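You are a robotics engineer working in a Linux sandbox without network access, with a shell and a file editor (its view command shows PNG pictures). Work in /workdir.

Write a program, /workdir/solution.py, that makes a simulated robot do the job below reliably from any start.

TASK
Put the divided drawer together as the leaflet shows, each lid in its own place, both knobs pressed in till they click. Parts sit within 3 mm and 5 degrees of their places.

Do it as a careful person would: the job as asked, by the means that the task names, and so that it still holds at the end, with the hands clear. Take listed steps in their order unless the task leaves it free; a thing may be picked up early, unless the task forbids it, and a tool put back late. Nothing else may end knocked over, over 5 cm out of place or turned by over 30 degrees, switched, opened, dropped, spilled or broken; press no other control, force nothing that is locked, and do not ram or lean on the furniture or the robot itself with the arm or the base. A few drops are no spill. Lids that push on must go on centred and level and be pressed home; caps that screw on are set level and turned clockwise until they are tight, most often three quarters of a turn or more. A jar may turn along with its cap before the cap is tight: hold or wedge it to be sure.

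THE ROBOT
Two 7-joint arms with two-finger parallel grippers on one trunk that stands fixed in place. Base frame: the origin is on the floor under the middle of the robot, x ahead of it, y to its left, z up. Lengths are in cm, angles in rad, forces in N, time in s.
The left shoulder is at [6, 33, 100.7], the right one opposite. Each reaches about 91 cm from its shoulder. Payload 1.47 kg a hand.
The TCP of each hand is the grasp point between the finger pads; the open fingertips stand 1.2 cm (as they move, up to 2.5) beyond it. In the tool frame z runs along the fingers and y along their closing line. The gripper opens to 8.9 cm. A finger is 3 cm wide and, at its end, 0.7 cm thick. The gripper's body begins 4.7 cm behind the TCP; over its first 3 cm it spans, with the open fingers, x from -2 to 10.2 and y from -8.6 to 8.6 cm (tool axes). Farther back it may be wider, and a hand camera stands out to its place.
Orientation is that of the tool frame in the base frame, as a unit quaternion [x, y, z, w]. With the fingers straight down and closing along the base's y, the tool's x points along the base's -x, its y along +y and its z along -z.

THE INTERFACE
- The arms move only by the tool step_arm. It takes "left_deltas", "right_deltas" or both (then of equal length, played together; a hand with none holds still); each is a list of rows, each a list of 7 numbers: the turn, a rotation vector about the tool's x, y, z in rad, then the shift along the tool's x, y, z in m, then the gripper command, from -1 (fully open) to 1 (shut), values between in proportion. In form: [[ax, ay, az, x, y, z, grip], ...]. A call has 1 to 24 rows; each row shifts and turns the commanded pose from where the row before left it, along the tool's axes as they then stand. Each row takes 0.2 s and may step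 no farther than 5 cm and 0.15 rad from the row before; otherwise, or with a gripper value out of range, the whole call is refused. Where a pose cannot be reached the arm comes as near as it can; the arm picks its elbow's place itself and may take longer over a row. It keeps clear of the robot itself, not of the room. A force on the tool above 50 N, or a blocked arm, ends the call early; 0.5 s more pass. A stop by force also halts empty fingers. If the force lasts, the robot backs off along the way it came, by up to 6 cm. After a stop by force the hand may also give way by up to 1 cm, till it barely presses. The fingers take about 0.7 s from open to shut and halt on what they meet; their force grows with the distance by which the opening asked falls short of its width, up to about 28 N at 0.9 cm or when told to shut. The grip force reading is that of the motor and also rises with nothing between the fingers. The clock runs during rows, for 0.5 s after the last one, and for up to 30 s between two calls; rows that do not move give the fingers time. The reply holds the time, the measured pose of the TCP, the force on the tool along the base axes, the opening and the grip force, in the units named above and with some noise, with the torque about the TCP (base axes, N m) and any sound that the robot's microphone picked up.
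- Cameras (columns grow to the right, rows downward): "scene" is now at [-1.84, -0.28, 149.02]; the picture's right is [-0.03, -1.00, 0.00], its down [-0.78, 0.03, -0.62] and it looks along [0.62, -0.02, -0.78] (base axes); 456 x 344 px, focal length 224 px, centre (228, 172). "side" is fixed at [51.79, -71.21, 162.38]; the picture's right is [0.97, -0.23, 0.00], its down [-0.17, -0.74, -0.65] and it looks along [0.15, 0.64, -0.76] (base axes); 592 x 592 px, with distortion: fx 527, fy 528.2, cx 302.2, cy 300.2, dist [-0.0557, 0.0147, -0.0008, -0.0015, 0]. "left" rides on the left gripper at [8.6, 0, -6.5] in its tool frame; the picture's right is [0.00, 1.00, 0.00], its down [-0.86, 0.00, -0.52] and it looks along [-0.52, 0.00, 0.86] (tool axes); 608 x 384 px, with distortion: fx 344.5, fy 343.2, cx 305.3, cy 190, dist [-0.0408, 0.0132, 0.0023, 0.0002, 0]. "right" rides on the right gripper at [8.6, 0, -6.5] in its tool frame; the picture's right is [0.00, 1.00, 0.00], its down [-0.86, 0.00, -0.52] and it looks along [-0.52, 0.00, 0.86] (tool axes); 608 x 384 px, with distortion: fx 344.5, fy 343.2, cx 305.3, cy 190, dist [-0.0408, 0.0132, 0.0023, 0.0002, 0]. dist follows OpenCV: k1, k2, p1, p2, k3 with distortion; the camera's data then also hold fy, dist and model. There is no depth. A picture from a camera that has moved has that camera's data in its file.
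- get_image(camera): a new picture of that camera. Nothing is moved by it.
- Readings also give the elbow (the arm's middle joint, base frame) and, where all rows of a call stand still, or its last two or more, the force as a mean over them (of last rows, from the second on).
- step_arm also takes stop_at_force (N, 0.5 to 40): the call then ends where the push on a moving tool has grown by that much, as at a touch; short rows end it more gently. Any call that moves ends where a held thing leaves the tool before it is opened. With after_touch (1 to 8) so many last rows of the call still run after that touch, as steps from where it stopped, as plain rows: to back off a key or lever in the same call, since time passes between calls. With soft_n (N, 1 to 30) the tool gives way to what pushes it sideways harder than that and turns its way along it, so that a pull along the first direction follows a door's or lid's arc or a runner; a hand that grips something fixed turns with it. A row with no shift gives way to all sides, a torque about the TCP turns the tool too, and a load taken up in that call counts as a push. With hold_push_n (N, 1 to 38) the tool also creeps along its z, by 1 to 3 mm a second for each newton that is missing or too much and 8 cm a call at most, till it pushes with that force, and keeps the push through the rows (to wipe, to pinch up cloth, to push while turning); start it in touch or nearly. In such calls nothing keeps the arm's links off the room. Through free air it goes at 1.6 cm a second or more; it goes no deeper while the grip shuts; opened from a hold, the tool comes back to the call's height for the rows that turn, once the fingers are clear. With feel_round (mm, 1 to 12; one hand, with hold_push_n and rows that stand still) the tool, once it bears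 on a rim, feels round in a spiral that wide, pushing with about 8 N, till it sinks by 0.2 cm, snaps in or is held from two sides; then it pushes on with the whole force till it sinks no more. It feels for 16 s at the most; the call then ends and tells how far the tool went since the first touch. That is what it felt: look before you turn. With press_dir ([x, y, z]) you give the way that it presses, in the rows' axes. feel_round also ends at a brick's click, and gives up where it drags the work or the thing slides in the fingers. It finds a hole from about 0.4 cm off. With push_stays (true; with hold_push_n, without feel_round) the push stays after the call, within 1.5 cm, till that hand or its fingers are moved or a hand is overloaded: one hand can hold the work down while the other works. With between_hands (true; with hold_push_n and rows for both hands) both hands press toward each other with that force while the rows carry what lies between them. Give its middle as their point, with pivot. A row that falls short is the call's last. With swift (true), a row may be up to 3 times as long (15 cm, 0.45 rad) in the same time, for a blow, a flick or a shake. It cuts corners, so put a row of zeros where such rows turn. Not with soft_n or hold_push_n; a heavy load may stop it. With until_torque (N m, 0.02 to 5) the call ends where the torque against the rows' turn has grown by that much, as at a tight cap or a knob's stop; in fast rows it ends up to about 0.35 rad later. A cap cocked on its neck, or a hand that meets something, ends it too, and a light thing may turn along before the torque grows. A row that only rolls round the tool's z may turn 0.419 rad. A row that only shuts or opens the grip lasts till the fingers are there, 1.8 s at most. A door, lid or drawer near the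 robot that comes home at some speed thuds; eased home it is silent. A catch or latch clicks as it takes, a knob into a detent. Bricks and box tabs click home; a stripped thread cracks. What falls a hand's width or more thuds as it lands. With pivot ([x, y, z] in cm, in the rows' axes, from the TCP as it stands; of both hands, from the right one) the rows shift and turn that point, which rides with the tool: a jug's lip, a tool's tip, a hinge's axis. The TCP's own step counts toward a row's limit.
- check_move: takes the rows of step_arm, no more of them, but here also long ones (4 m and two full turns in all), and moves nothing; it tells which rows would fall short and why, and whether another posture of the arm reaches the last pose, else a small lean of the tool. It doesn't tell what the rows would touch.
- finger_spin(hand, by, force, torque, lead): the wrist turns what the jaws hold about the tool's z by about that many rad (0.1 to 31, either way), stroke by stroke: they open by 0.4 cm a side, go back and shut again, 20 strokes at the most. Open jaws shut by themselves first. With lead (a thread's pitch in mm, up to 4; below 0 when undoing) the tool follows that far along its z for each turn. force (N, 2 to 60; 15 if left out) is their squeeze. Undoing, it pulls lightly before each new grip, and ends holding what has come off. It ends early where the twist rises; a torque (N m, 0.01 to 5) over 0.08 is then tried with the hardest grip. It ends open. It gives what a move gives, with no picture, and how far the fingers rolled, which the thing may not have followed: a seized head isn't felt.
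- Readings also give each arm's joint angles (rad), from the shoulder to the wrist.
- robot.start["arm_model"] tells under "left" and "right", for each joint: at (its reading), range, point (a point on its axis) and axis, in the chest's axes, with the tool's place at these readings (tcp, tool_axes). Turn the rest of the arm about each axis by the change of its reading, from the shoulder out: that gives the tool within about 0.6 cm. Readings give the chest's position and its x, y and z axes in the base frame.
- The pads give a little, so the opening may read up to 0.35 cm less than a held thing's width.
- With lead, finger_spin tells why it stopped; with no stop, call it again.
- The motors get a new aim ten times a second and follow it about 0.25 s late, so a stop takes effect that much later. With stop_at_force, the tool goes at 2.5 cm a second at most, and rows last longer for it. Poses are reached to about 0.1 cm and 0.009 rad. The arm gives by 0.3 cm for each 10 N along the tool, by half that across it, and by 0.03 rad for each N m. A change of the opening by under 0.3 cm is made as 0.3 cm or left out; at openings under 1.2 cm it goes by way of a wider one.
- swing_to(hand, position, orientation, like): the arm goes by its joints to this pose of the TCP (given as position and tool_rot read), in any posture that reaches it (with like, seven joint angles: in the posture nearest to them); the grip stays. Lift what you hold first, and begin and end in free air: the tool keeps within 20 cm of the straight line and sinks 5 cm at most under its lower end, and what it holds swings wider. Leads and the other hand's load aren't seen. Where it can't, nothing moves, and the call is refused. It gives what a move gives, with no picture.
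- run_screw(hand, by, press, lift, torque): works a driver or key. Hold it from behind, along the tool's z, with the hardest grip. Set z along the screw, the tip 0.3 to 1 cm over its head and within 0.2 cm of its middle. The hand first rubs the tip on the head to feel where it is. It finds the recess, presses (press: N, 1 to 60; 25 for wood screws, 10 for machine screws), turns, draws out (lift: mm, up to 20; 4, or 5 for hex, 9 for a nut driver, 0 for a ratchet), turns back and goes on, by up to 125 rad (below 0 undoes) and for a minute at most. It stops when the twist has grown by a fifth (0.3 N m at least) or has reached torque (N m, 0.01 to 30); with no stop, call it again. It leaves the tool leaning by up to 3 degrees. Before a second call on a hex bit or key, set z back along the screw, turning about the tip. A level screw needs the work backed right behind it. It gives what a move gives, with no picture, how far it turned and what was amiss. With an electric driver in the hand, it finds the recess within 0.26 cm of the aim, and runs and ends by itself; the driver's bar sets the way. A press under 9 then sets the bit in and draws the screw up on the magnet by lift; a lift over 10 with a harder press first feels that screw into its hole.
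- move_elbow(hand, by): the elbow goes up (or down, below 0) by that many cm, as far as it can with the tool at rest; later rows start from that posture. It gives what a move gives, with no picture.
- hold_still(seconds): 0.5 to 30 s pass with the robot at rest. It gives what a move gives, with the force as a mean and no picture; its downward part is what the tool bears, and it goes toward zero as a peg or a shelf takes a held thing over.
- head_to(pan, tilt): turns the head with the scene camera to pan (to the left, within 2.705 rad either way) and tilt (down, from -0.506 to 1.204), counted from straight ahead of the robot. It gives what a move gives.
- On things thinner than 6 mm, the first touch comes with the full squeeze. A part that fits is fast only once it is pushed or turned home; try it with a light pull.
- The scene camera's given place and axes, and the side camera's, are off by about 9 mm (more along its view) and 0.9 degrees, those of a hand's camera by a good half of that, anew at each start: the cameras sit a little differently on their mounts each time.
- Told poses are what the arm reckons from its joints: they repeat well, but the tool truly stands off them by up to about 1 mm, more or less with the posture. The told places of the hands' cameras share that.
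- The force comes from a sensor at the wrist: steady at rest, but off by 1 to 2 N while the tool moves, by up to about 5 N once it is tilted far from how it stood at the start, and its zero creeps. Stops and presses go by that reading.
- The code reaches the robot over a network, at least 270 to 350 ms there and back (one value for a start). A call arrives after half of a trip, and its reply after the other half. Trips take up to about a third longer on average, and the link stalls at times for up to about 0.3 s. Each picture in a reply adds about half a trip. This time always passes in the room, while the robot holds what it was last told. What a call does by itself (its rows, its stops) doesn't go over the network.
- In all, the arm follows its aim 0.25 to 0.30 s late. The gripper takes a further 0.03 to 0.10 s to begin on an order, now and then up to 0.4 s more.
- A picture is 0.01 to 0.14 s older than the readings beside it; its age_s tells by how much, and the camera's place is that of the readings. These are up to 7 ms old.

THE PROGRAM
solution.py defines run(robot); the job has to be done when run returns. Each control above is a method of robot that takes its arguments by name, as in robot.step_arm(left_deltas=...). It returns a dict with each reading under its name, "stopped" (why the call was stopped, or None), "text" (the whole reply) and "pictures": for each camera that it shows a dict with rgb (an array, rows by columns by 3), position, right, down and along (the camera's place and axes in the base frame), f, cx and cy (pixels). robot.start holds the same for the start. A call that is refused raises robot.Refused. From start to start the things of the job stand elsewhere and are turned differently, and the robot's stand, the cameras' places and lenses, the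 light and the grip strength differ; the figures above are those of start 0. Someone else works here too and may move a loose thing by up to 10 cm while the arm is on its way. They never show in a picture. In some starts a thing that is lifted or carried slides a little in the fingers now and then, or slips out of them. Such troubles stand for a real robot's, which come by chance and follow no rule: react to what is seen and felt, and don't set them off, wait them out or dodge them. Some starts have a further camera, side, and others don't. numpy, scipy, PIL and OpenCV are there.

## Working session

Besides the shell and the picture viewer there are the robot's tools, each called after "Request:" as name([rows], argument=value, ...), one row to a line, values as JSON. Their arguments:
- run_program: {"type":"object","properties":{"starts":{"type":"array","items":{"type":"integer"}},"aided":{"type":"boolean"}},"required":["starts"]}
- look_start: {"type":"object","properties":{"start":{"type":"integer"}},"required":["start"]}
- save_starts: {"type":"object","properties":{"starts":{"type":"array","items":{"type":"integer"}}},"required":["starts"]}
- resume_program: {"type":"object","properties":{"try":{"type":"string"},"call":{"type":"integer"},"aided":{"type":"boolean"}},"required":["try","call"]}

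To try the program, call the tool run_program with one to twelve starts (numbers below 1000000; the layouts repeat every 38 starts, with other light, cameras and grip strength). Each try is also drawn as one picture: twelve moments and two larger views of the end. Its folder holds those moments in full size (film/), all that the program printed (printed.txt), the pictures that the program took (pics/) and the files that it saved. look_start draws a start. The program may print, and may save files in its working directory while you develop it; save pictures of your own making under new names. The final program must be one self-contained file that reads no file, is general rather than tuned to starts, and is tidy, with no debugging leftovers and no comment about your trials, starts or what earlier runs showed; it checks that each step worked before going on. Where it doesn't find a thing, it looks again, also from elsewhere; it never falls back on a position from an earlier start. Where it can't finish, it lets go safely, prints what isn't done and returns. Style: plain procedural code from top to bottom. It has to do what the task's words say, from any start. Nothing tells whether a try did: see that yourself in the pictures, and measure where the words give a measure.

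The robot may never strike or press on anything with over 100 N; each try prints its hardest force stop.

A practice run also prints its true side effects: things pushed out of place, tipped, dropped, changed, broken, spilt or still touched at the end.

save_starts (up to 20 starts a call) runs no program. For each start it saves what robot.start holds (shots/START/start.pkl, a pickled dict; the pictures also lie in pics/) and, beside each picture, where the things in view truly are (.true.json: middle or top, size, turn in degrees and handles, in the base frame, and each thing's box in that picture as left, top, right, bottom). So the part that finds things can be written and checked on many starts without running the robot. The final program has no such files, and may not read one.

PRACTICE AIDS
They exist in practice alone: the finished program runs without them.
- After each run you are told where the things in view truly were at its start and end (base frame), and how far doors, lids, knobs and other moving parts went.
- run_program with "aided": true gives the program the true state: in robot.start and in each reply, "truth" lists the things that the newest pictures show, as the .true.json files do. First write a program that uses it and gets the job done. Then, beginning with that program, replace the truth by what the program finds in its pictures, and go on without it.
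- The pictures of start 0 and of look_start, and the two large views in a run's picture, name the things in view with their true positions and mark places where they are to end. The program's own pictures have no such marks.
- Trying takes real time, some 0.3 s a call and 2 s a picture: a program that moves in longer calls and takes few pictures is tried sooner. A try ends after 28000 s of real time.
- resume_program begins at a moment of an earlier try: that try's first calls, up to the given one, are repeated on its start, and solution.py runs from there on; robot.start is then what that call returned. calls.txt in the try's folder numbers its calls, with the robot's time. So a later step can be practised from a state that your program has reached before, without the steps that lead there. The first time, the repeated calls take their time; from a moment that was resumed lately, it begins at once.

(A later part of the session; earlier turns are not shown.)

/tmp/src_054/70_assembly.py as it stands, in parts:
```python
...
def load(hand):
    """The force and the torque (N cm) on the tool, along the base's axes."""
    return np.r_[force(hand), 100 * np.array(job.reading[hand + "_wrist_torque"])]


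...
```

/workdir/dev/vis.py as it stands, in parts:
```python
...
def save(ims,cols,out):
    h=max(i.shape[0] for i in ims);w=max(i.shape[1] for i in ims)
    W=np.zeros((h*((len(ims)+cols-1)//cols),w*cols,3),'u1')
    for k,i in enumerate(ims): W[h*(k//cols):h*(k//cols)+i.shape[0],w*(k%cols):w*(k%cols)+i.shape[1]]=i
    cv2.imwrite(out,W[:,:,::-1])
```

Request:
run_program(starts=[531,532,533,534,535,536,537,538,539,540,541,542])

```text
start 531: the program ran to its end; ended at 1762 s after 850 calls; force stops 1, the hardest at 52 N; side effects: none; picture: runs/054_start531/film.png
truly, at the start (base frame, cm): drawer bottom middle [57.5, 3.3, 74.5], turned -56.0 degrees; left drawer side middle [62.7, 23.5, 78.1], turned -90.0 degrees; right drawer side middle [65.7, -21.5, 78.1], turned -90.0 degrees; drawer back middle [62.0, 37.0, 77.6], turned 0.0 degrees; oak drawer front middle [62.0, 42.0, 78.1], turned 0.0 degrees; long divider middle [62.0, 32.5, 76.6], turned 0.0 degrees; long divider middle [62.0, 28.0, 76.6], turned 0.0 degrees; short divider middle [65.0, -26.0, 76.6], turned 0.0 degrees; short divider middle [65.0, -30.5, 76.6], turned 0.0 degrees; short divider middle [65.0, -35.0, 76.6], turned 0.0 degrees; short divider middle [65.0, -39.5, 76.6], turned 0.0 degrees; walnut lid middle [48.9, -32.6, 75.3], turned -111.0 degrees; maple lid middle [49.2, -42.1, 75.3], turned -127.0 degrees; cherry lid middle [49.0, -24.5, 75.3], turned -85.0 degrees; walnut knob middle [48.1, -12.9, 76.9], turned -90.0 degrees; walnut knob middle [48.1, -18.1, 76.9], turned -90.0 degrees
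truly, at the end (base frame, cm): drawer bottom middle [64.0, 5.2, 74.5], turned -91.0 degrees; left drawer side middle [64.5, 18.5, 77.5], turned -91.0 degrees; right drawer side middle [64.1, -8.0, 77.5], turned -91.0 degrees; drawer back middle [71.7, 5.1, 78.0], turned -91.0 degrees; oak drawer front middle [55.1, 5.4, 77.5], turned -91.0 degrees; long divider middle [66.2, 5.2, 77.0], turned -91.0 degrees; long divider middle [61.0, 5.3, 77.0], turned -91.0 degrees; short divider middle [63.7, 13.0, 77.0], turned -1.0 degrees; short divider middle [63.6, 7.8, 77.0], turned -1.0 degrees; short divider middle [63.6, 2.6, 77.0], turned -1.0 degrees; short divider middle [63.5, -2.6, 77.0], turned -1.0 degrees; walnut lid middle [63.7, 10.4, 79.6], turned -91.0 degrees; maple lid middle [63.6, 5.2, 79.6], turned -91.0 degrees; cherry lid middle [63.5, 0.0, 79.6], turned -91.0 degrees; walnut knob middle [53.3, 0.2, 77.8], turned -91.0 degrees; walnut knob middle [53.5, 10.6, 77.8], turned -91.0 degrees
The drawer is put together.

start 532: the program ran to its end; ended at 1720 s after 808 calls; force stops 0; side effects: none; picture: runs/054_start532/film.png
truly, at the start (base frame, cm): drawer bottom middle [73.4, 10.9, 74.5], turned 27.0 degrees; left drawer side middle [72.7, 28.5, 78.1], turned -90.0 degrees; right drawer side middle [75.7, -16.5, 78.1], turned -90.0 degrees; drawer back middle [72.0, 42.0, 77.6], turned 0.0 degrees; oak drawer front middle [72.0, 47.0, 78.1], turned 0.0 degrees; long divider middle [72.0, 37.5, 76.6], turned 0.0 degrees; long divider middle [72.0, 33.0, 76.6], turned 0.0 degrees; short divider middle [75.0, -21.0, 76.6], turned 0.0 degrees; short divider middle [75.0, -25.5, 76.6], turned 0.0 degrees; short divider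 middle [75.0, -30.0, 76.6], turned 0.0 degrees; short divider middle [75.0, -34.5, 76.6], turned 0.0 degrees; walnut lid middle [58.2, -42.0, 75.3], turned 77.0 degrees; maple lid middle [61.2, -33.3, 75.3], turned 172.0 degrees; cherry lid middle [88.2, -10.6, 75.3], turned 14.0 degrees; walnut knob middle [58.1, -7.9, 76.9], turned -90.0 degrees; walnut knob middle [58.1, -13.1, 76.9], turned -90.0 degrees
truly, at the end (base frame, cm): drawer bottom middle [74.0, 10.6, 74.5], turned 91.0 degrees; left drawer side middle [73.9, 23.9, 77.5], turned -89.0 degrees; right drawer side middle [74.6, -2.6, 77.5], turned -89.0 degrees; drawer back middle [81.7, 10.8, 78.0], turned -88.0 degrees; oak drawer front middle [65.1, 10.4, 77.5], turned -89.0 degrees; long divider middle [76.2, 10.7, 77.0], turned -88.0 degrees; long divider middle [71.0, 10.5, 77.0], turned -88.0 degrees; short divider middle [73.4, 18.4, 77.0], turned 1.0 degrees; short divider middle [73.5, 13.2, 77.0], turned 1.0 degrees; short divider middle [73.7, 8.0, 77.0], turned 1.0 degrees; short divider middle [73.8, 2.8, 77.0], turned 1.0 degrees; walnut lid middle [73.5, 15.8, 79.6], turned 91.0 degrees; maple lid middle [73.7, 10.6, 79.6], turned -178.0 degrees; cherry lid middle [73.8, 5.4, 79.6], turned 1.0 degrees; walnut knob middle [63.5, 5.2, 77.8], turned -89.0 degrees; walnut knob middle [63.3, 15.6, 77.8], turned -89.0 degrees
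The drawer is put together.

start 533: the program ran to its end; ended at 1675 s after 817 calls; force stops 0; side effects: none; picture: runs/054_start533/film.png
truly, at the start (base frame, cm): drawer bottom middle [55.5, 7.3, 74.5], turned -68.0 degrees; left drawer side middle [57.7, 28.5, 78.1], turned -90.0 degrees; right drawer side middle [60.7, -16.5, 78.1], turned -90.0 degrees; drawer back middle [57.0, 42.0, 77.6], turned 0.0 degrees; oak drawer front middle [57.0, 47.0, 78.1], turned 0.0 degrees; long divider middle [57.0, 37.5, 76.6], turned 0.0 degrees; long divider middle [57.0, 33.0, 76.6], turned 0.0 degrees; short divider middle [60.0, -21.0, 76.6], turned 0.0 degrees; short divider middle [60.0, -25.5, 76.6], turned 0.0 degrees; short divider middle [60.0, -30.0, 76.6], turned 0.0 degrees; short divider middle [60.0, -34.5, 76.6], turned 0.0 degrees; walnut lid middle [74.0, -42.7, 75.3], turned -168.0 degrees; maple lid middle [44.4, -36.1, 75.3], turned -10.0 degrees; cherry lid middle [53.2, -41.2, 75.3], turned 24.0 degrees; walnut knob middle [43.1, -7.9, 76.9], turned -90.0 degrees; walnut knob middle [43.1, -13.1, 76.9], turned -90.0 degrees
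truly, at the end (base frame, cm): drawer bottom middle [59.5, 10.2, 74.5], turned -92.0 degrees; left drawer side middle [60.1, 23.5, 77.5], turned -91.0 degrees; right drawer side middle [59.4, -3.0, 77.5], turned -92.0 degrees; drawer back middle [67.1, 10.1, 78.0], turned -92.0 degrees; oak drawer front middle [50.6, 10.5, 77.5], turned -92.0 degrees; long divider middle [61.7, 10.2, 77.0], turned -92.0 degrees; long divider middle [56.5, 10.3, 77.0], turned -92.0 degrees; short divider middle [59.3, 18.1, 77.0], turned -1.0 degrees; short divider middle [59.2, 12.9, 77.0], turned -1.0 degrees; short divider middle [59.0, 7.7, 77.0], turned -1.0 degrees; short divider middle [58.9, 2.5, 77.0], turned -1.0 degrees; walnut lid middle [59.2, 15.5, 79.6], turned -92.0 degrees; maple lid middle [59.1, 10.3, 79.6], turned 89.0 degrees; cherry lid middle [58.9, 5.0, 79.6], turned -1.0 degrees; walnut knob middle [48.8, 5.3, 77.8], turned -92.0 degrees; walnut knob middle [49.0, 15.7, 77.8], turned -92.0 degrees
The drawer is put together.

start 534: the program ran to its end; ended at 1545 s after 766 calls; force stops 0; side effects: none; picture: runs/054_start534/film.png
truly, at the start (base frame, cm): drawer bottom middle [63.7, 2.1, 74.5], turned 122.0 degrees; left drawer side middle [62.7, 28.5, 78.1], turned -90.0 degrees; right drawer side middle [65.7, -16.5, 78.1], turned -90.0 degrees; drawer back middle [62.0, 42.0, 77.6], turned 0.0 degrees; oak drawer front middle [62.0, 47.0, 78.1], turned 0.0 degrees; long divider middle [62.0, 37.5, 76.6], turned 0.0 degrees; long divider middle [62.0, 33.0, 76.6], turned 0.0 degrees; short divider middle [65.0, -21.0, 76.6], turned 0.0 degrees; short divider middle [65.0, -25.5, 76.6], turned 0.0 degrees; short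 divider middle [65.0, -30.0, 76.6], turned 0.0 degrees; short divider middle [65.0, -34.5, 76.6], turned 0.0 degrees; walnut lid middle [55.1, -42.7, 75.3], turned 47.0 degrees; maple lid middle [72.0, -45.9, 75.3], turned -22.0 degrees; cherry lid middle [47.9, -25.0, 75.3], turned -100.0 degrees; walnut knob middle [48.1, -7.9, 76.9], turned -90.0 degrees; walnut knob middle [48.1, -13.1, 76.9], turned -90.0 degrees
truly, at the end (base frame, cm): drawer bottom middle [64.6, 10.8, 74.5], turned 93.0 degrees; left drawer side middle [64.1, 24.0, 77.5], turned -87.0 degrees; right drawer side middle [65.6, -2.5, 77.5], turned -87.0 degrees; drawer back middle [72.2, 11.2, 78.0], turned -87.0 degrees; oak drawer front middle [55.7, 10.3, 77.5], turned -87.0 degrees; long divider middle [66.8, 10.9, 77.0], turned -87.0 degrees; long divider middle [61.6, 10.6, 77.0], turned -87.0 degrees; short divider middle [63.7, 18.6, 77.0], turned 3.0 degrees; short divider middle [64.0, 13.4, 77.0], turned 3.0 degrees; short divider middle [64.3, 8.2, 77.0], turned 3.0 degrees; short divider middle [64.6, 3.0, 77.0], turned 3.0 degrees; walnut lid middle [63.9, 16.0, 79.6], turned 93.0 degrees; maple lid middle [64.2, 10.8, 79.6], turned 4.0 degrees; cherry lid middle [64.4, 5.6, 79.6], turned -86.0 degrees; walnut knob middle [54.3, 5.0, 77.8], turned -87.0 degrees; walnut knob middle [53.7, 15.4, 77.8], turned -87.0 degrees
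The drawer is put together.

start 535: the program ran to its end; ended at 1652 s after 793 calls; force stops 0; side effects: none; picture: runs/054_start535/film.png
truly, at the start (base frame, cm): drawer bottom middle [73.5, 14.7, 74.5], turned -92.0 degrees; left drawer side middle [67.7, 38.5, 78.1], turned -90.0 degrees; right drawer side middle [70.7, -6.5, 78.1], turned -90.0 degrees; drawer back middle [67.0, 52.0, 77.6], turned 0.0 degrees; oak drawer front middle [67.0, 57.0, 78.1], turned 0.0 degrees; long divider middle [67.0, 47.5, 76.6], turned 0.0 degrees; long divider middle [67.0, 43.0, 76.6], turned 0.0 degrees; short divider middle [70.0, -11.0, 76.6], turned 0.0 degrees; short divider middle [70.0, -15.5, 76.6], turned 0.0 degrees; short divider middle [70.0, -20.0, 76.6], turned 0.0 degrees; short divider middle [70.0, -24.5, 76.6], turned 0.0 degrees; walnut lid middle [57.9, -33.7, 75.3], turned -39.0 degrees; maple lid middle [71.9, -32.5, 75.3], turned 29.0 degrees; cherry lid middle [55.8, 20.5, 75.3], turned -113.0 degrees; walnut knob middle [53.1, 2.1, 76.9], turned -90.0 degrees; walnut knob middle [53.1, -3.1, 76.9], turned -90.0 degrees
truly, at the end (base frame, cm): drawer bottom middle [69.4, 20.5, 74.5], turned -88.0 degrees; left drawer side middle [69.1, 33.8, 77.5], turned -88.0 degrees; right drawer side middle [70.2, 7.3, 77.5], turned -88.0 degrees; drawer back middle [77.0, 20.9, 78.0], turned -88.0 degrees; oak drawer front middle [60.5, 20.2, 77.5], turned -88.0 degrees; long divider middle [71.6, 20.6, 77.0], turned -88.0 degrees; long divider middle [66.4, 20.4, 77.0], turned -88.0 degrees; short divider middle [68.6, 28.3, 77.0], turned 2.0 degrees; short divider middle [68.9, 23.1, 77.0], turned 2.0 degrees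; short divider middle [69.1, 17.9, 77.0], turned 2.0 degrees; short divider middle [69.3, 12.7, 77.0], turned 2.0 degrees; walnut lid middle [68.8, 25.7, 79.6], turned 2.0 degrees; maple lid middle [69.0, 20.5, 79.6], turned 92.0 degrees; cherry lid middle [69.2, 15.3, 79.6], turned -87.0 degrees; walnut knob middle [58.6, 25.4, 77.8], turned -88.0 degrees; walnut knob middle [59.0, 15.0, 77.8], turned -88.0 degrees
The drawer is put together.

start 536: the program ran to its end; ended at 1738 s after 838 calls; force stops 0; side effects: none; picture: runs/054_start536/film.png
truly, at the start (base frame, cm): drawer bottom middle [67.1, 12.2, 74.5], turned 173.0 degrees; left drawer side middle [67.7, 28.5, 78.1], turned -90.0 degrees; right drawer side middle [70.7, -16.5, 78.1], turned -90.0 degrees; drawer back middle [67.0, 42.0, 77.6], turned 0.0 degrees; oak drawer front middle [67.0, 47.0, 78.1], turned 0.0 degrees; long divider middle [67.0, 37.5, 76.6], turned 0.0 degrees; long divider middle [67.0, 33.0, 76.6], turned 0.0 degrees; short divider middle [70.0, -21.0, 76.6], turned 0.0 degrees; short divider middle [70.0, -25.5, 76.6], turned 0.0 degrees; short divider middle [70.0, -30.0, 76.6], turned 0.0 degrees; short divider middle [70.0, -34.5, 76.6], turned 0.0 degrees; walnut lid middle [74.9, -43.3, 75.3], turned 6.0 degrees; maple lid middle [55.7, -23.8, 75.3], turned -139.0 degrees; cherry lid middle [64.0, -10.2, 75.3], turned 28.0 degrees; walnut knob middle [53.1, -7.9, 76.9], turned -90.0 degrees; walnut knob middle [53.1, -13.1, 76.9], turned -90.0 degrees
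truly, at the end (base frame, cm): drawer bottom middle [69.3, 10.5, 74.5], turned 88.0 degrees; left drawer side middle [70.0, 23.8, 77.5], turned -92.0 degrees; right drawer side middle [69.2, -2.7, 77.5], turned -92.0 degrees; drawer back middle [77.0, 10.3, 78.0], turned -92.0 degrees; oak drawer front middle [60.4, 10.9, 77.5], turned -92.0 degrees; long divider middle [71.5, 10.5, 77.0], turned -92.0 degrees; long divider middle [66.3, 10.6, 77.0], turned -92.0 degrees; short divider middle [69.2, 18.4, 77.0], turned -2.0 degrees; short divider middle [69.0, 13.2, 77.0], turned -2.0 degrees; short divider middle [68.8, 8.0, 77.0], turned -2.0 degrees; short divider middle [68.7, 2.8, 77.0], turned -2.0 degrees; walnut lid middle [69.1, 15.7, 79.6], turned -2.0 degrees; maple lid middle [68.9, 10.6, 79.6], turned 178.0 degrees; cherry lid middle [68.7, 5.3, 79.6], turned -2.0 degrees; walnut knob middle [58.5, 5.7, 77.8], turned -92.0 degrees; walnut knob middle [58.9, 16.1, 77.8], turned -92.0 degrees
The drawer is put together.

start 537: the program ran to its end; ended at 1781 s after 839 calls; force stops 0; side effects: none; picture: runs/054_start537/film.png
truly, at the start (base frame, cm): drawer bottom middle [71.1, 12.6, 74.5], turned 141.0 degrees; left drawer side middle [72.7, 33.5, 78.1], turned -90.0 degrees; right drawer side middle [75.7, -11.5, 78.1], turned -90.0 degrees; drawer back middle [72.0, 47.0, 77.6], turned 0.0 degrees; oak drawer front middle [72.0, 52.0, 78.1], turned 0.0 degrees; long divider middle [72.0, 42.5, 76.6], turned 0.0 degrees; long divider middle [72.0, 38.0, 76.6], turned 0.0 degrees; short divider middle [75.0, -16.0, 76.6], turned 0.0 degrees; short divider middle [75.0, -20.5, 76.6], turned 0.0 degrees; short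 divider middle [75.0, -25.0, 76.6], turned 0.0 degrees; short divider middle [75.0, -29.5, 76.6], turned 0.0 degrees; walnut lid middle [57.3, -24.6, 75.3], turned -66.0 degrees; maple lid middle [58.6, -36.1, 75.3], turned 59.0 degrees; cherry lid middle [59.5, -15.1, 75.3], turned 149.0 degrees; walnut knob middle [58.1, -2.9, 76.9], turned -90.0 degrees; walnut knob middle [58.1, -8.1, 76.9], turned -90.0 degrees
truly, at the end (base frame, cm): drawer bottom middle [74.4, 14.9, 74.5], turned 89.0 degrees; left drawer side middle [74.8, 28.2, 77.5], turned -91.0 degrees; right drawer side middle [74.5, 1.7, 77.5], turned -91.0 degrees; drawer back middle [82.1, 14.8, 78.0], turned -91.0 degrees; oak drawer front middle [65.5, 15.0, 77.5], turned -91.0 degrees; long divider middle [76.6, 14.9, 77.0], turned -91.0 degrees; long divider middle [71.4, 15.0, 77.0], turned -91.0 degrees; short divider middle [74.1, 22.7, 77.0], turned 179.0 degrees; short divider middle [74.0, 17.5, 77.0], turned -1.0 degrees; short divider middle [74.0, 12.3, 77.0], turned -1.0 degrees; short divider middle [73.9, 7.1, 77.0], turned -1.0 degrees; walnut lid middle [74.1, 20.2, 79.6], turned -1.0 degrees; maple lid middle [74.0, 15.0, 79.6], turned 89.0 degrees; cherry lid middle [74.0, 9.7, 79.6], turned 179.0 degrees; walnut knob middle [63.8, 9.9, 77.8], turned -91.0 degrees; walnut knob middle [63.9, 20.3, 77.8], turned -91.0 degrees
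The drawer is put together.

start 538: the program ran to its end; ended at 1701 s after 793 calls; force stops 0; side effects: none; picture: runs/054_start538/film.png
truly, at the start (base frame, cm): drawer bottom middle [62.4, 5.2, 74.5], turned 150.0 degrees; left drawer side middle [67.7, 28.5, 78.1], turned -90.0 degrees; right drawer side middle [70.7, -16.5, 78.1], turned -90.0 degrees; drawer back middle [67.0, 42.0, 77.6], turned 0.0 degrees; oak drawer front middle [67.0, 47.0, 78.1], turned 0.0 degrees; long divider middle [67.0, 37.5, 76.6], turned 0.0 degrees; long divider middle [67.0, 33.0, 76.6], turned 0.0 degrees; short divider middle [70.0, -21.0, 76.6], turned 0.0 degrees; short divider middle [70.0, -25.5, 76.6], turned 0.0 degrees; short divider middle [70.0, -30.0, 76.6], turned 0.0 degrees; short divider middle [70.0, -34.5, 76.6], turned 0.0 degrees; walnut lid middle [55.9, -38.8, 75.3], turned -104.0 degrees; maple lid middle [75.4, -40.8, 75.3], turned -161.0 degrees; cherry lid middle [56.0, -20.8, 75.3], turned -61.0 degrees; walnut knob middle [53.1, -7.9, 76.9], turned -90.0 degrees; walnut knob middle [53.1, -13.1, 76.9], turned -90.0 degrees
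truly, at the end (base frame, cm): drawer bottom middle [69.3, 10.6, 74.5], turned 89.0 degrees; left drawer side middle [69.8, 23.9, 77.5], turned -91.0 degrees; right drawer side middle [69.4, -2.6, 77.5], turned -91.0 degrees; drawer back middle [77.0, 10.5, 78.0], turned -91.0 degrees; oak drawer front middle [60.3, 10.8, 77.5], turned -91.0 degrees; long divider middle [71.5, 10.6, 77.0], turned -91.0 degrees; long divider middle [66.3, 10.7, 77.0], turned -91.0 degrees; short divider middle [69.0, 18.4, 77.0], turned -1.0 degrees; short divider middle [69.0, 13.2, 77.0], turned -1.0 degrees; short divider middle [68.9, 8.0, 77.0], turned -1.0 degrees; short divider middle [68.8, 2.8, 77.0], turned -1.0 degrees; walnut lid middle [69.0, 15.8, 79.6], turned -91.0 degrees; maple lid middle [68.9, 10.6, 79.6], turned 179.0 degrees; cherry lid middle [68.8, 5.4, 79.6], turned -91.0 degrees; walnut knob middle [58.6, 5.6, 77.8], turned -91.0 degrees; walnut knob middle [58.8, 16.0, 77.8], turned -91.0 degrees
The drawer is put together.

start 539: the program ran to its end; ended at 1739 s after 847 calls; force stops 0; side effects: none; picture: runs/054_start539/film.png
truly, at the start (base frame, cm): drawer bottom middle [55.1, 2.4, 74.5], turned 124.0 degrees; left drawer side middle [62.7, 23.5, 78.1], turned -90.0 degrees; right drawer side middle [65.7, -21.5, 78.1], turned -90.0 degrees; drawer back middle [62.0, 37.0, 77.6], turned 0.0 degrees; oak drawer front middle [62.0, 42.0, 78.1], turned 0.0 degrees; long divider middle [62.0, 32.5, 76.6], turned 0.0 degrees; long divider middle [62.0, 28.0, 76.6], turned 0.0 degrees; short divider middle [65.0, -26.0, 76.6], turned 0.0 degrees; short divider middle [65.0, -30.5, 76.6], turned 0.0 degrees; short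 divider middle [65.0, -35.0, 76.6], turned 0.0 degrees; short divider middle [65.0, -39.5, 76.6], turned 0.0 degrees; walnut lid middle [64.4, -51.2, 75.3], turned -74.0 degrees; maple lid middle [47.3, -33.5, 75.3], turned 67.0 degrees; cherry lid middle [77.0, 6.7, 75.3], turned 78.0 degrees; walnut knob middle [48.1, -12.9, 76.9], turned -90.0 degrees; walnut knob middle [48.1, -18.1, 76.9], turned -90.0 degrees
truly, at the end (base frame, cm): drawer bottom middle [64.2, 5.4, 74.5], turned 89.0 degrees; left drawer side middle [64.7, 18.7, 77.5], turned -91.0 degrees; right drawer side middle [64.2, -7.8, 77.5], turned -91.0 degrees; drawer back middle [71.8, 5.3, 78.0], turned -91.0 degrees; oak drawer front middle [55.2, 5.6, 77.5], turned -91.0 degrees; long divider middle [66.4, 5.4, 77.0], turned -91.0 degrees; long divider middle [61.2, 5.5, 77.0], turned -91.0 degrees; short divider middle [64.0, 13.2, 77.0], turned -1.0 degrees; short divider middle [63.9, 8.0, 77.0], turned -1.0 degrees; short divider middle [63.7, 2.8, 77.0], turned -1.0 degrees; short divider middle [63.6, -2.4, 77.0], turned -1.0 degrees; walnut lid middle [63.9, 10.6, 79.6], turned -91.0 degrees; maple lid middle [63.8, 5.5, 79.6], turned 89.0 degrees; cherry lid middle [63.7, 0.2, 79.6], turned 0.0 degrees; walnut knob middle [53.5, 0.4, 77.8], turned -91.0 degrees; walnut knob middle [53.7, 10.8, 77.8], turned -91.0 degrees
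The drawer is put together.

start 540: the program ran to its end; ended at 1864 s after 869 calls; force stops 0; side effects: none; picture: runs/054_start540/film.png
truly, at the start (base frame, cm): drawer bottom middle [65.0, 8.0, 74.5], turned -179.0 degrees; left drawer side middle [67.7, 18.5, 78.1], turned -90.0 degrees; right drawer side middle [70.7, -26.5, 78.1], turned -90.0 degrees; drawer back middle [67.0, 32.0, 77.6], turned 0.0 degrees; oak drawer front middle [67.0, 37.0, 78.1], turned 0.0 degrees; long divider middle [67.0, 27.5, 76.6], turned 0.0 degrees; long divider middle [67.0, 23.0, 76.6], turned 0.0 degrees; short divider middle [70.0, -31.0, 76.6], turned 0.0 degrees; short divider middle [70.0, -35.5, 76.6], turned 0.0 degrees; short divider middle [70.0, -40.0, 76.6], turned 0.0 degrees; short divider middle [70.0, -44.5, 76.6], turned 0.0 degrees; walnut lid middle [63.8, -6.1, 75.3], turned 38.0 degrees; maple lid middle [64.5, -54.8, 75.3], turned 81.0 degrees; cherry lid middle [55.2, -43.1, 75.3], turned 115.0 degrees; walnut knob middle [53.1, -17.9, 76.9], turned -90.0 degrees; walnut knob middle [53.1, -23.1, 76.9], turned -90.0 degrees
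truly, at the end (base frame, cm): drawer bottom middle [69.2, 0.8, 74.5], turned 88.0 degrees; left drawer side middle [70.0, 14.1, 77.5], turned -92.0 degrees; right drawer side middle [69.0, -12.4, 77.5], turned -93.0 degrees; drawer back middle [76.8, 0.5, 78.0], turned -92.0 degrees; oak drawer front middle [60.3, 1.2, 77.5], turned -92.0 degrees; long divider middle [71.4, 0.7, 77.0], turned -92.0 degrees; long divider middle [66.2, 0.9, 77.0], turned -92.0 degrees; short divider middle [69.1, 8.6, 77.0], turned -2.0 degrees; short divider middle [68.9, 3.4, 77.0], turned -2.0 degrees; short divider middle [68.7, -1.8, 77.0], turned -2.0 degrees; short divider middle [68.5, -7.0, 77.0], turned -2.0 degrees; walnut lid middle [69.0, 6.0, 79.6], turned -2.0 degrees; maple lid middle [68.8, 0.8, 79.6], turned 88.0 degrees; cherry lid middle [68.6, -4.4, 79.6], turned 88.0 degrees; walnut knob middle [58.4, -3.9, 77.8], turned -92.0 degrees; walnut knob middle [58.8, 6.5, 77.8], turned -92.0 degrees
The drawer is put together.

start 541: the program ran to its end; ended at 1817 s after 845 calls; force stops 0; side effects: none; picture: runs/054_start541/film.png
truly, at the start (base frame, cm): drawer bottom middle [62.3, 8.3, 74.5], turned -164.0 degrees; left drawer side middle [62.7, 23.5, 78.1], turned -90.0 degrees; right drawer side middle [65.7, -21.5, 78.1], turned -90.0 degrees; drawer back middle [62.0, 37.0, 77.6], turned 0.0 degrees; oak drawer front middle [62.0, 42.0, 78.1], turned 0.0 degrees; long divider middle [62.0, 32.5, 76.6], turned 0.0 degrees; long divider middle [62.0, 28.0, 76.6], turned 0.0 degrees; short divider middle [65.0, -26.0, 76.6], turned 0.0 degrees; short divider middle [65.0, -30.5, 76.6], turned 0.0 degrees; short divider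 middle [65.0, -35.0, 76.6], turned 0.0 degrees; short divider middle [65.0, -39.5, 76.6], turned 0.0 degrees; walnut lid middle [50.4, -41.9, 75.3], turned -124.0 degrees; maple lid middle [70.3, -13.3, 75.3], turned 76.0 degrees; cherry lid middle [60.1, -48.7, 75.3], turned 18.0 degrees; walnut knob middle [48.1, -12.9, 76.9], turned -90.0 degrees; walnut knob middle [48.1, -18.1, 76.9], turned -90.0 degrees
truly, at the end (base frame, cm): drawer bottom middle [64.3, 5.7, 74.5], turned 91.0 degrees; left drawer side middle [64.4, 19.0, 77.5], turned -89.0 degrees; right drawer side middle [64.7, -7.5, 77.5], turned -89.0 degrees; drawer back middle [71.9, 5.8, 78.0], turned -89.0 degrees; oak drawer front middle [55.3, 5.7, 77.5], turned -89.0 degrees; long divider middle [66.5, 5.8, 77.0], turned -89.0 degrees; long divider middle [61.3, 5.7, 77.0], turned -89.0 degrees; short divider middle [63.7, 13.5, 77.0], turned 0.0 degrees; short divider middle [63.8, 8.3, 77.0], turned 0.0 degrees; short divider middle [63.9, 3.1, 77.0], turned 0.0 degrees; short divider middle [64.0, -2.1, 77.0], turned 0.0 degrees; walnut lid middle [63.8, 10.9, 79.6], turned -90.0 degrees; maple lid middle [63.8, 5.8, 79.6], turned 90.0 degrees; cherry lid middle [63.9, 0.5, 79.6], turned 1.0 degrees; walnut knob middle [53.7, 0.4, 77.8], turned -89.0 degrees; walnut knob middle [53.6, 10.8, 77.8], turned -89.0 degrees
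The drawer is put together.

start 542: the program ran to its end; ended at 1497 s after 753 calls; force stops 0; side effects: none; picture: runs/054_start542/film.png
truly, at the start (base frame, cm): drawer bottom middle [70.2, 1.9, 74.5], turned -99.0 degrees; left drawer side middle [62.7, 23.5, 78.1], turned -90.0 degrees; right drawer side middle [65.7, -21.5, 78.1], turned -90.0 degrees; drawer back middle [62.0, 37.0, 77.6], turned 0.0 degrees; oak drawer front middle [62.0, 42.0, 78.1], turned 0.0 degrees; long divider middle [62.0, 32.5, 76.6], turned 0.0 degrees; long divider middle [62.0, 28.0, 76.6], turned 0.0 degrees; short divider middle [65.0, -26.0, 76.6], turned 0.0 degrees; short divider middle [65.0, -30.5, 76.6], turned 0.0 degrees; short divider middle [65.0, -35.0, 76.6], turned 0.0 degrees; short divider middle [65.0, -39.5, 76.6], turned 0.0 degrees; walnut lid middle [47.9, -33.2, 75.3], turned -73.0 degrees; maple lid middle [71.8, -48.8, 75.3], turned -16.0 degrees; cherry lid middle [53.9, -46.8, 75.3], turned 152.0 degrees; walnut knob middle [48.1, -12.9, 76.9], turned -90.0 degrees; walnut knob middle [48.1, -18.1, 76.9], turned -90.0 degrees
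truly, at the end (base frame, cm): drawer bottom middle [64.3, 5.4, 74.5], turned -89.0 degrees; left drawer side middle [64.3, 18.7, 77.5], turned -89.0 degrees; right drawer side middle [64.7, -7.8, 77.5], turned -89.0 degrees; drawer back middle [71.9, 5.6, 78.0], turned -89.0 degrees; oak drawer front middle [55.3, 5.4, 77.5], turned -89.0 degrees; long divider middle [66.4, 5.5, 77.0], turned -89.0 degrees; long divider middle [61.2, 5.4, 77.0], turned -89.0 degrees; short divider middle [63.7, 13.3, 77.0], turned 1.0 degrees; short divider middle [63.8, 8.1, 77.0], turned 1.0 degrees; short divider middle [63.9, 2.9, 77.0], turned 1.0 degrees; short divider middle [64.0, -2.3, 77.0], turned 1.0 degrees; walnut lid middle [63.8, 10.7, 79.6], turned -89.0 degrees; maple lid middle [63.9, 5.5, 79.6], turned 1.0 degrees; cherry lid middle [63.9, 0.3, 79.6], turned -179.0 degrees; walnut knob middle [53.7, 0.2, 77.8], turned -89.0 degrees; walnut knob middle [53.6, 10.6, 77.8], turned -89.0 degrees
The drawer is put together.
```

```bash
cd /workdir; ls runs/054_start531 | head; grep -v "step_arm$\|get_image$\|swing_to$" runs/054_start531/calls.txt | head; ls runs/054_start531/film; head -c 600 runs/054_start531/calls.txt
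```

```text
calls.txt
film
film.png
pics
printed.txt
solution.py
15 34.8 s head_to
00_0s.png
01_47s.png
02_98s.png
03_162s.png
04_265s.png
05_414s.png
06_645s.png
07_794s.png
08_981s.png
09_1209s.png
10_1488s.png
11_1762s.png
1 1.4 s step_arm
2 5.1 s swing_to
3 6.2 s step_arm
4 9.6 s swing_to
5 12.7 s step_arm
6 13.0 s get_image
7 18.1 s step_arm
8 19.2 s swing_to
9 22.3 s step_arm
10 22.6 s get_image
11 26.7 s step_arm
12 27.0 s get_image
13 32.3 s step_arm
14 33.4 s swing_to
15 34.8 s head_to
16 35.1 s get_image
17 41.6 s step_arm
18 41.9 s get_image
19 47.2 s step_arm
20 47.5 s get_image
21 53.1 s step_arm
22 53.5 s get_image
23 59.3 s step_arm
24 59.6 s get_image
25 66.1 s step_arm
26 66.5 s get_image
27 72.1 s step_arm
28 72.5 s get_image
29 77.7 s step_arm
30 79.1 s swing_to
31 82.6 s step_arm
32 82.9 s get_i
```

View /workdir/runs/054_start531/film.png

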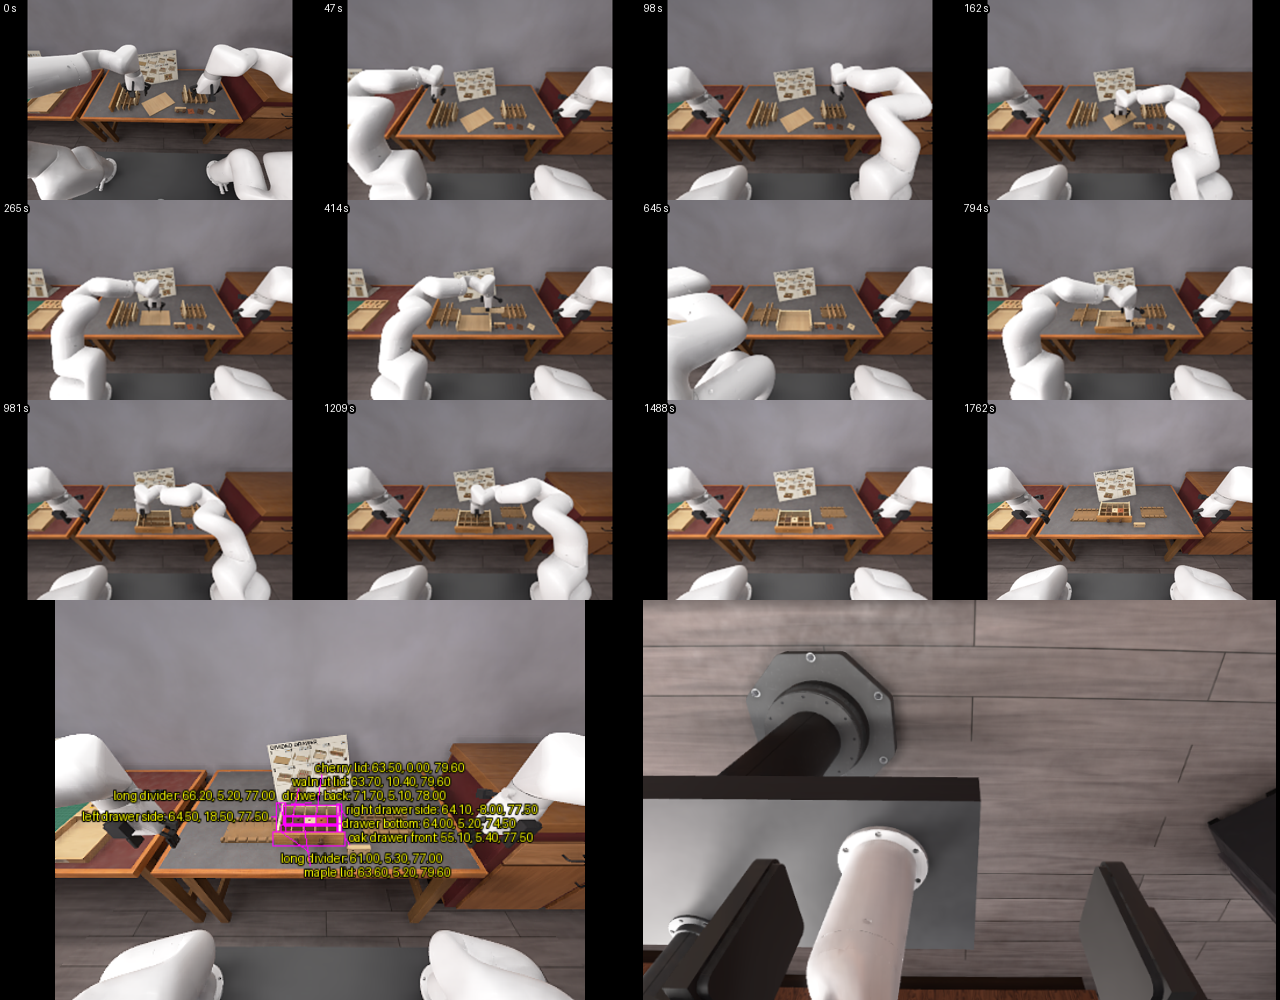

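```bash
cd /workdir; cat > dev/t30.py <<'EOF'
import sys,glob,json,numpy as np
run=glob.glob('/workdir/runs/'+sys.argv[1]+'*')[0]
calls=[l.split() for l in open(run+'/calls.txt')]
pics=sorted(glob.glob(run+'/pics/*.json'),key=lambda f:int(f.split('/')[-1].split('_')[0]))
pics=[p for p in pics if not p.split('/')[-1].startswith('000')]
k=0; line=''; n=0
for c in calls:
    if c[3]=='get_image':
        d=json.load(open(pics[k])); nm=pics[k].split('/')[-1][:-5]; k+=1
        line+=f" {n}|{c[0]}{nm.split('_')[1][0].upper()}({d['position'][0]:.0f},{d['position'][1]:.0f},{d['position'][2]:.0f})"; n=0
    elif c[3]=='swing_to':
        print(line); line=f'{c[1]}s:'; n=0
    else: n+=1
print(line)
EOF
python3 dev/t30.py 054_start531 | cut -c1-700
```

```text
5.1s:
9.6s: 1|6L(57,32,120)
19.2s: 1|10R(57,-32,120) 1|12R(62,-30,120)
33.4s: 1|16S(-1,0,150) 1|18L(63,34,106) 1|20L(64,41,103) 1|22L(71,46,101) 1|24L(64,27,102) 1|26L(56,20,102) 1|28L(60,46,104)
79.1s: 1|32R(65,-30,107) 1|34R(67,-23,104) 1|36R(74,-17,102) 1|38R(68,-36,103) 1|40R(59,-43,103) 1|42R(63,-17,105)
116.2s: 1|46L(76,3,118)
128.3s: 1|50R(55,-30,116) 1|52R(67,-48,116) 1|54R(67,-14,116) 1|56R(57,3,110) 7|64R(59,0,110)
191.6s: 1|74L(67,4,110) 6|81L(70,3,110) 8|90L(53,5,110) 6|97L(59,5,110) 7|105L(53,5,110)
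287.9s: 2|110L(71,23,92) 5|116L(71,23,87) 2|119L(62,25,97) 1|121L(62,19,98) 1|123L(62,19,88) 6|130L(60,3,107)
338.2s: 1|135R(74,-21,92) 5|141R(74,-21,88) 2|144R(62,-15,98) 1|146R(62,-9,98) 1|148R(62,-9,88) 6|155R(60,8,107)
388.9s: 1|160L(71,37,91) 5|166L(71,37,86) 2|169L(56,12,96) 1|171L(56,-14,96) 1|173L(61,-3,97) 1|175L(61,-3,94) 27|203L(60,3,107)
481.6s: 2|208L(71,42,92) 5|214L(71,42,87) 2|217L(44,14,97) 1|219L(44,-16,97) 1|221L(44,-3,98) 1|223L(44,-3,95) 20|244L(45,-4,93) 9|254R(62,8,115)
605.7s: 7|264L(51,46,111) 1|266L(60,58,110) 1|268L(63,38,110)
647.1s: 2|273L(67,47,92) 5|279L(67,48,87) 2|282L(45,13,97) 1|284L(45,-16,98) 1|286L(45,-4,98) 1|288L(45,-4,94) 20|309L(45,-4,88) 19|329L(61,3,107)
766.3s: 3|335L(71,28,89) 5|341L(71,28,84) 2|344L(47,12,94) 1|346L(47,-14,94) 1|348L(50,-4,94) 1|350L(50,-4,91) 6|357L(50,-4,90) 15|373L(60,3,107)
854.8s: 3|379L(71,32,89) 5|385L(71,32,84) 2|388L(51,12,94) 1|390L(51,-14,95) 1|392L(56,-4,94) 1|394L(56,-4,92) 20|415L(60,3,107) 1|417L(51,3,108)
943.4s: 2|423R(74,-26,89) 5|429R(74,-26,85) 2|432R(67,8,95) 1|434R(56,8,95) 1|436R(61,13,95) 1|438R(61,13,92) 40|479R(60,8,107)
1056.3s: 3|485R(74,-30,89) 5|491R(73,-30,84) 2|494R(67,3,95) 1|496R(56,3,95) 1|498R(61,8,95) 1|500R(61,8,92) 40|541R(60,8,107)
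1169.8s: 3|547R(73,-35,90) 5|553R(73,-35,84) 2|556R(67,-2,95) 1|558R(55,-2,95) 1|560R(61,3,95) 1|562R(61,3,92) 41|604R(60,8,107)
1284.7s: 3|610R(74,-39,89) 5|616R(74,-40,85) 2|619R(67,-7,94) 1|621R(56,-7,95) 1|623R(61,-3,95) 1|625R(61,-3,92) 39|665R(60,8,107)
1397.8s: 3|671R(56,-47,90) 5|677R(56,-47,84) 2|680R(59,1,93) 2|683R(62,5,90) 1|685R(62,5,88) 4|690R(60,8,107)
1443.5s: 3|696R(57,-36,90) 5|702R(57,-35,84) 2|705R(59,6,93) 2|708R(62,11,90) 1|710R(62,10,89) 4|715R(60,8,107)
1489.3s: 3|721R(57,-24,90) 5|727R(57,-24,84) 2|730R(59,-4,93) 2|733R(62,0,90) 1|735R(62,0,89) 4|740R(60,8,107)
1536.6s: 6|750L(66,3,115) 7|758L(73,3,115)
1584.8s: 2|764R(54,-13,91) 5|770R(54,-13,86) 2|773R(58,-4,93) 2|776R(58,0,86) 13|790R(71,7,107)
1670.4s: 3|808R(54,-18,91) 5|814R(54,-18,86) 2|817R(58,7,93) 2|820R(58,11,86) 13|834R(71,8,107)
1760.8s:
```

```bash
cd /workdir; awk '$1>=221 && $1<=266 {printf "%s:%.1f%s ", $1, $2-p, ($4=="step_arm"?"":"("$4")")} {p=$2}' runs/054_start531/calls.txt; echo; python3 - <<'EOF'
import glob,json
from PIL import Image
run='/workdir/runs/054_start531'
calls=[l.split() for l in open(run+'/calls.txt') if 'get_image' in l]
pics=[p for p in sorted(glob.glob(run+'/pics/*.png'),key=lambda f:int(f.split('/')[-1].split('_')[0])) if not p.split('/')[-1].startswith('000')]
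m={int(c[0]):p for c,p in zip(calls,pics)}
S=Image.new('RGB',(608*2,384*3))
for i,n in enumerate((214,221,223,244,254,264)): S.paste(Image.open(m[n]),(608*(i%2),384*(i//2)))
S.save('/workdir/v/a.png')
EOF
```

```text
221:0.4(get_image) 222:3.2 223:0.3(get_image) 224:3.4 225:1.8 226:1.9 227:1.3 228:1.8 229:1.9 230:1.3 231:2.1 232:1.8 233:2.1 234:2.2 235:2.3 236:2.1 237:2.1 238:2.2 239:1.6 240:2.4 241:2.7 242:2.7 243:2.3 244:0.3(get_image) 245:5.1 246:4.7 247:3.9 248:4.6 249:4.7 250:3.9 251:3.8 252:4.1 253:4.7 254:0.3(get_image) 255:7.5 256:1.1(swing_to) 257:1.7 258:4.0 259:5.4 260:1.3 261:2.3 262:1.6 263:3.3 264:0.3(get_image) 265:4.1 266:0.3(get_image) 
```

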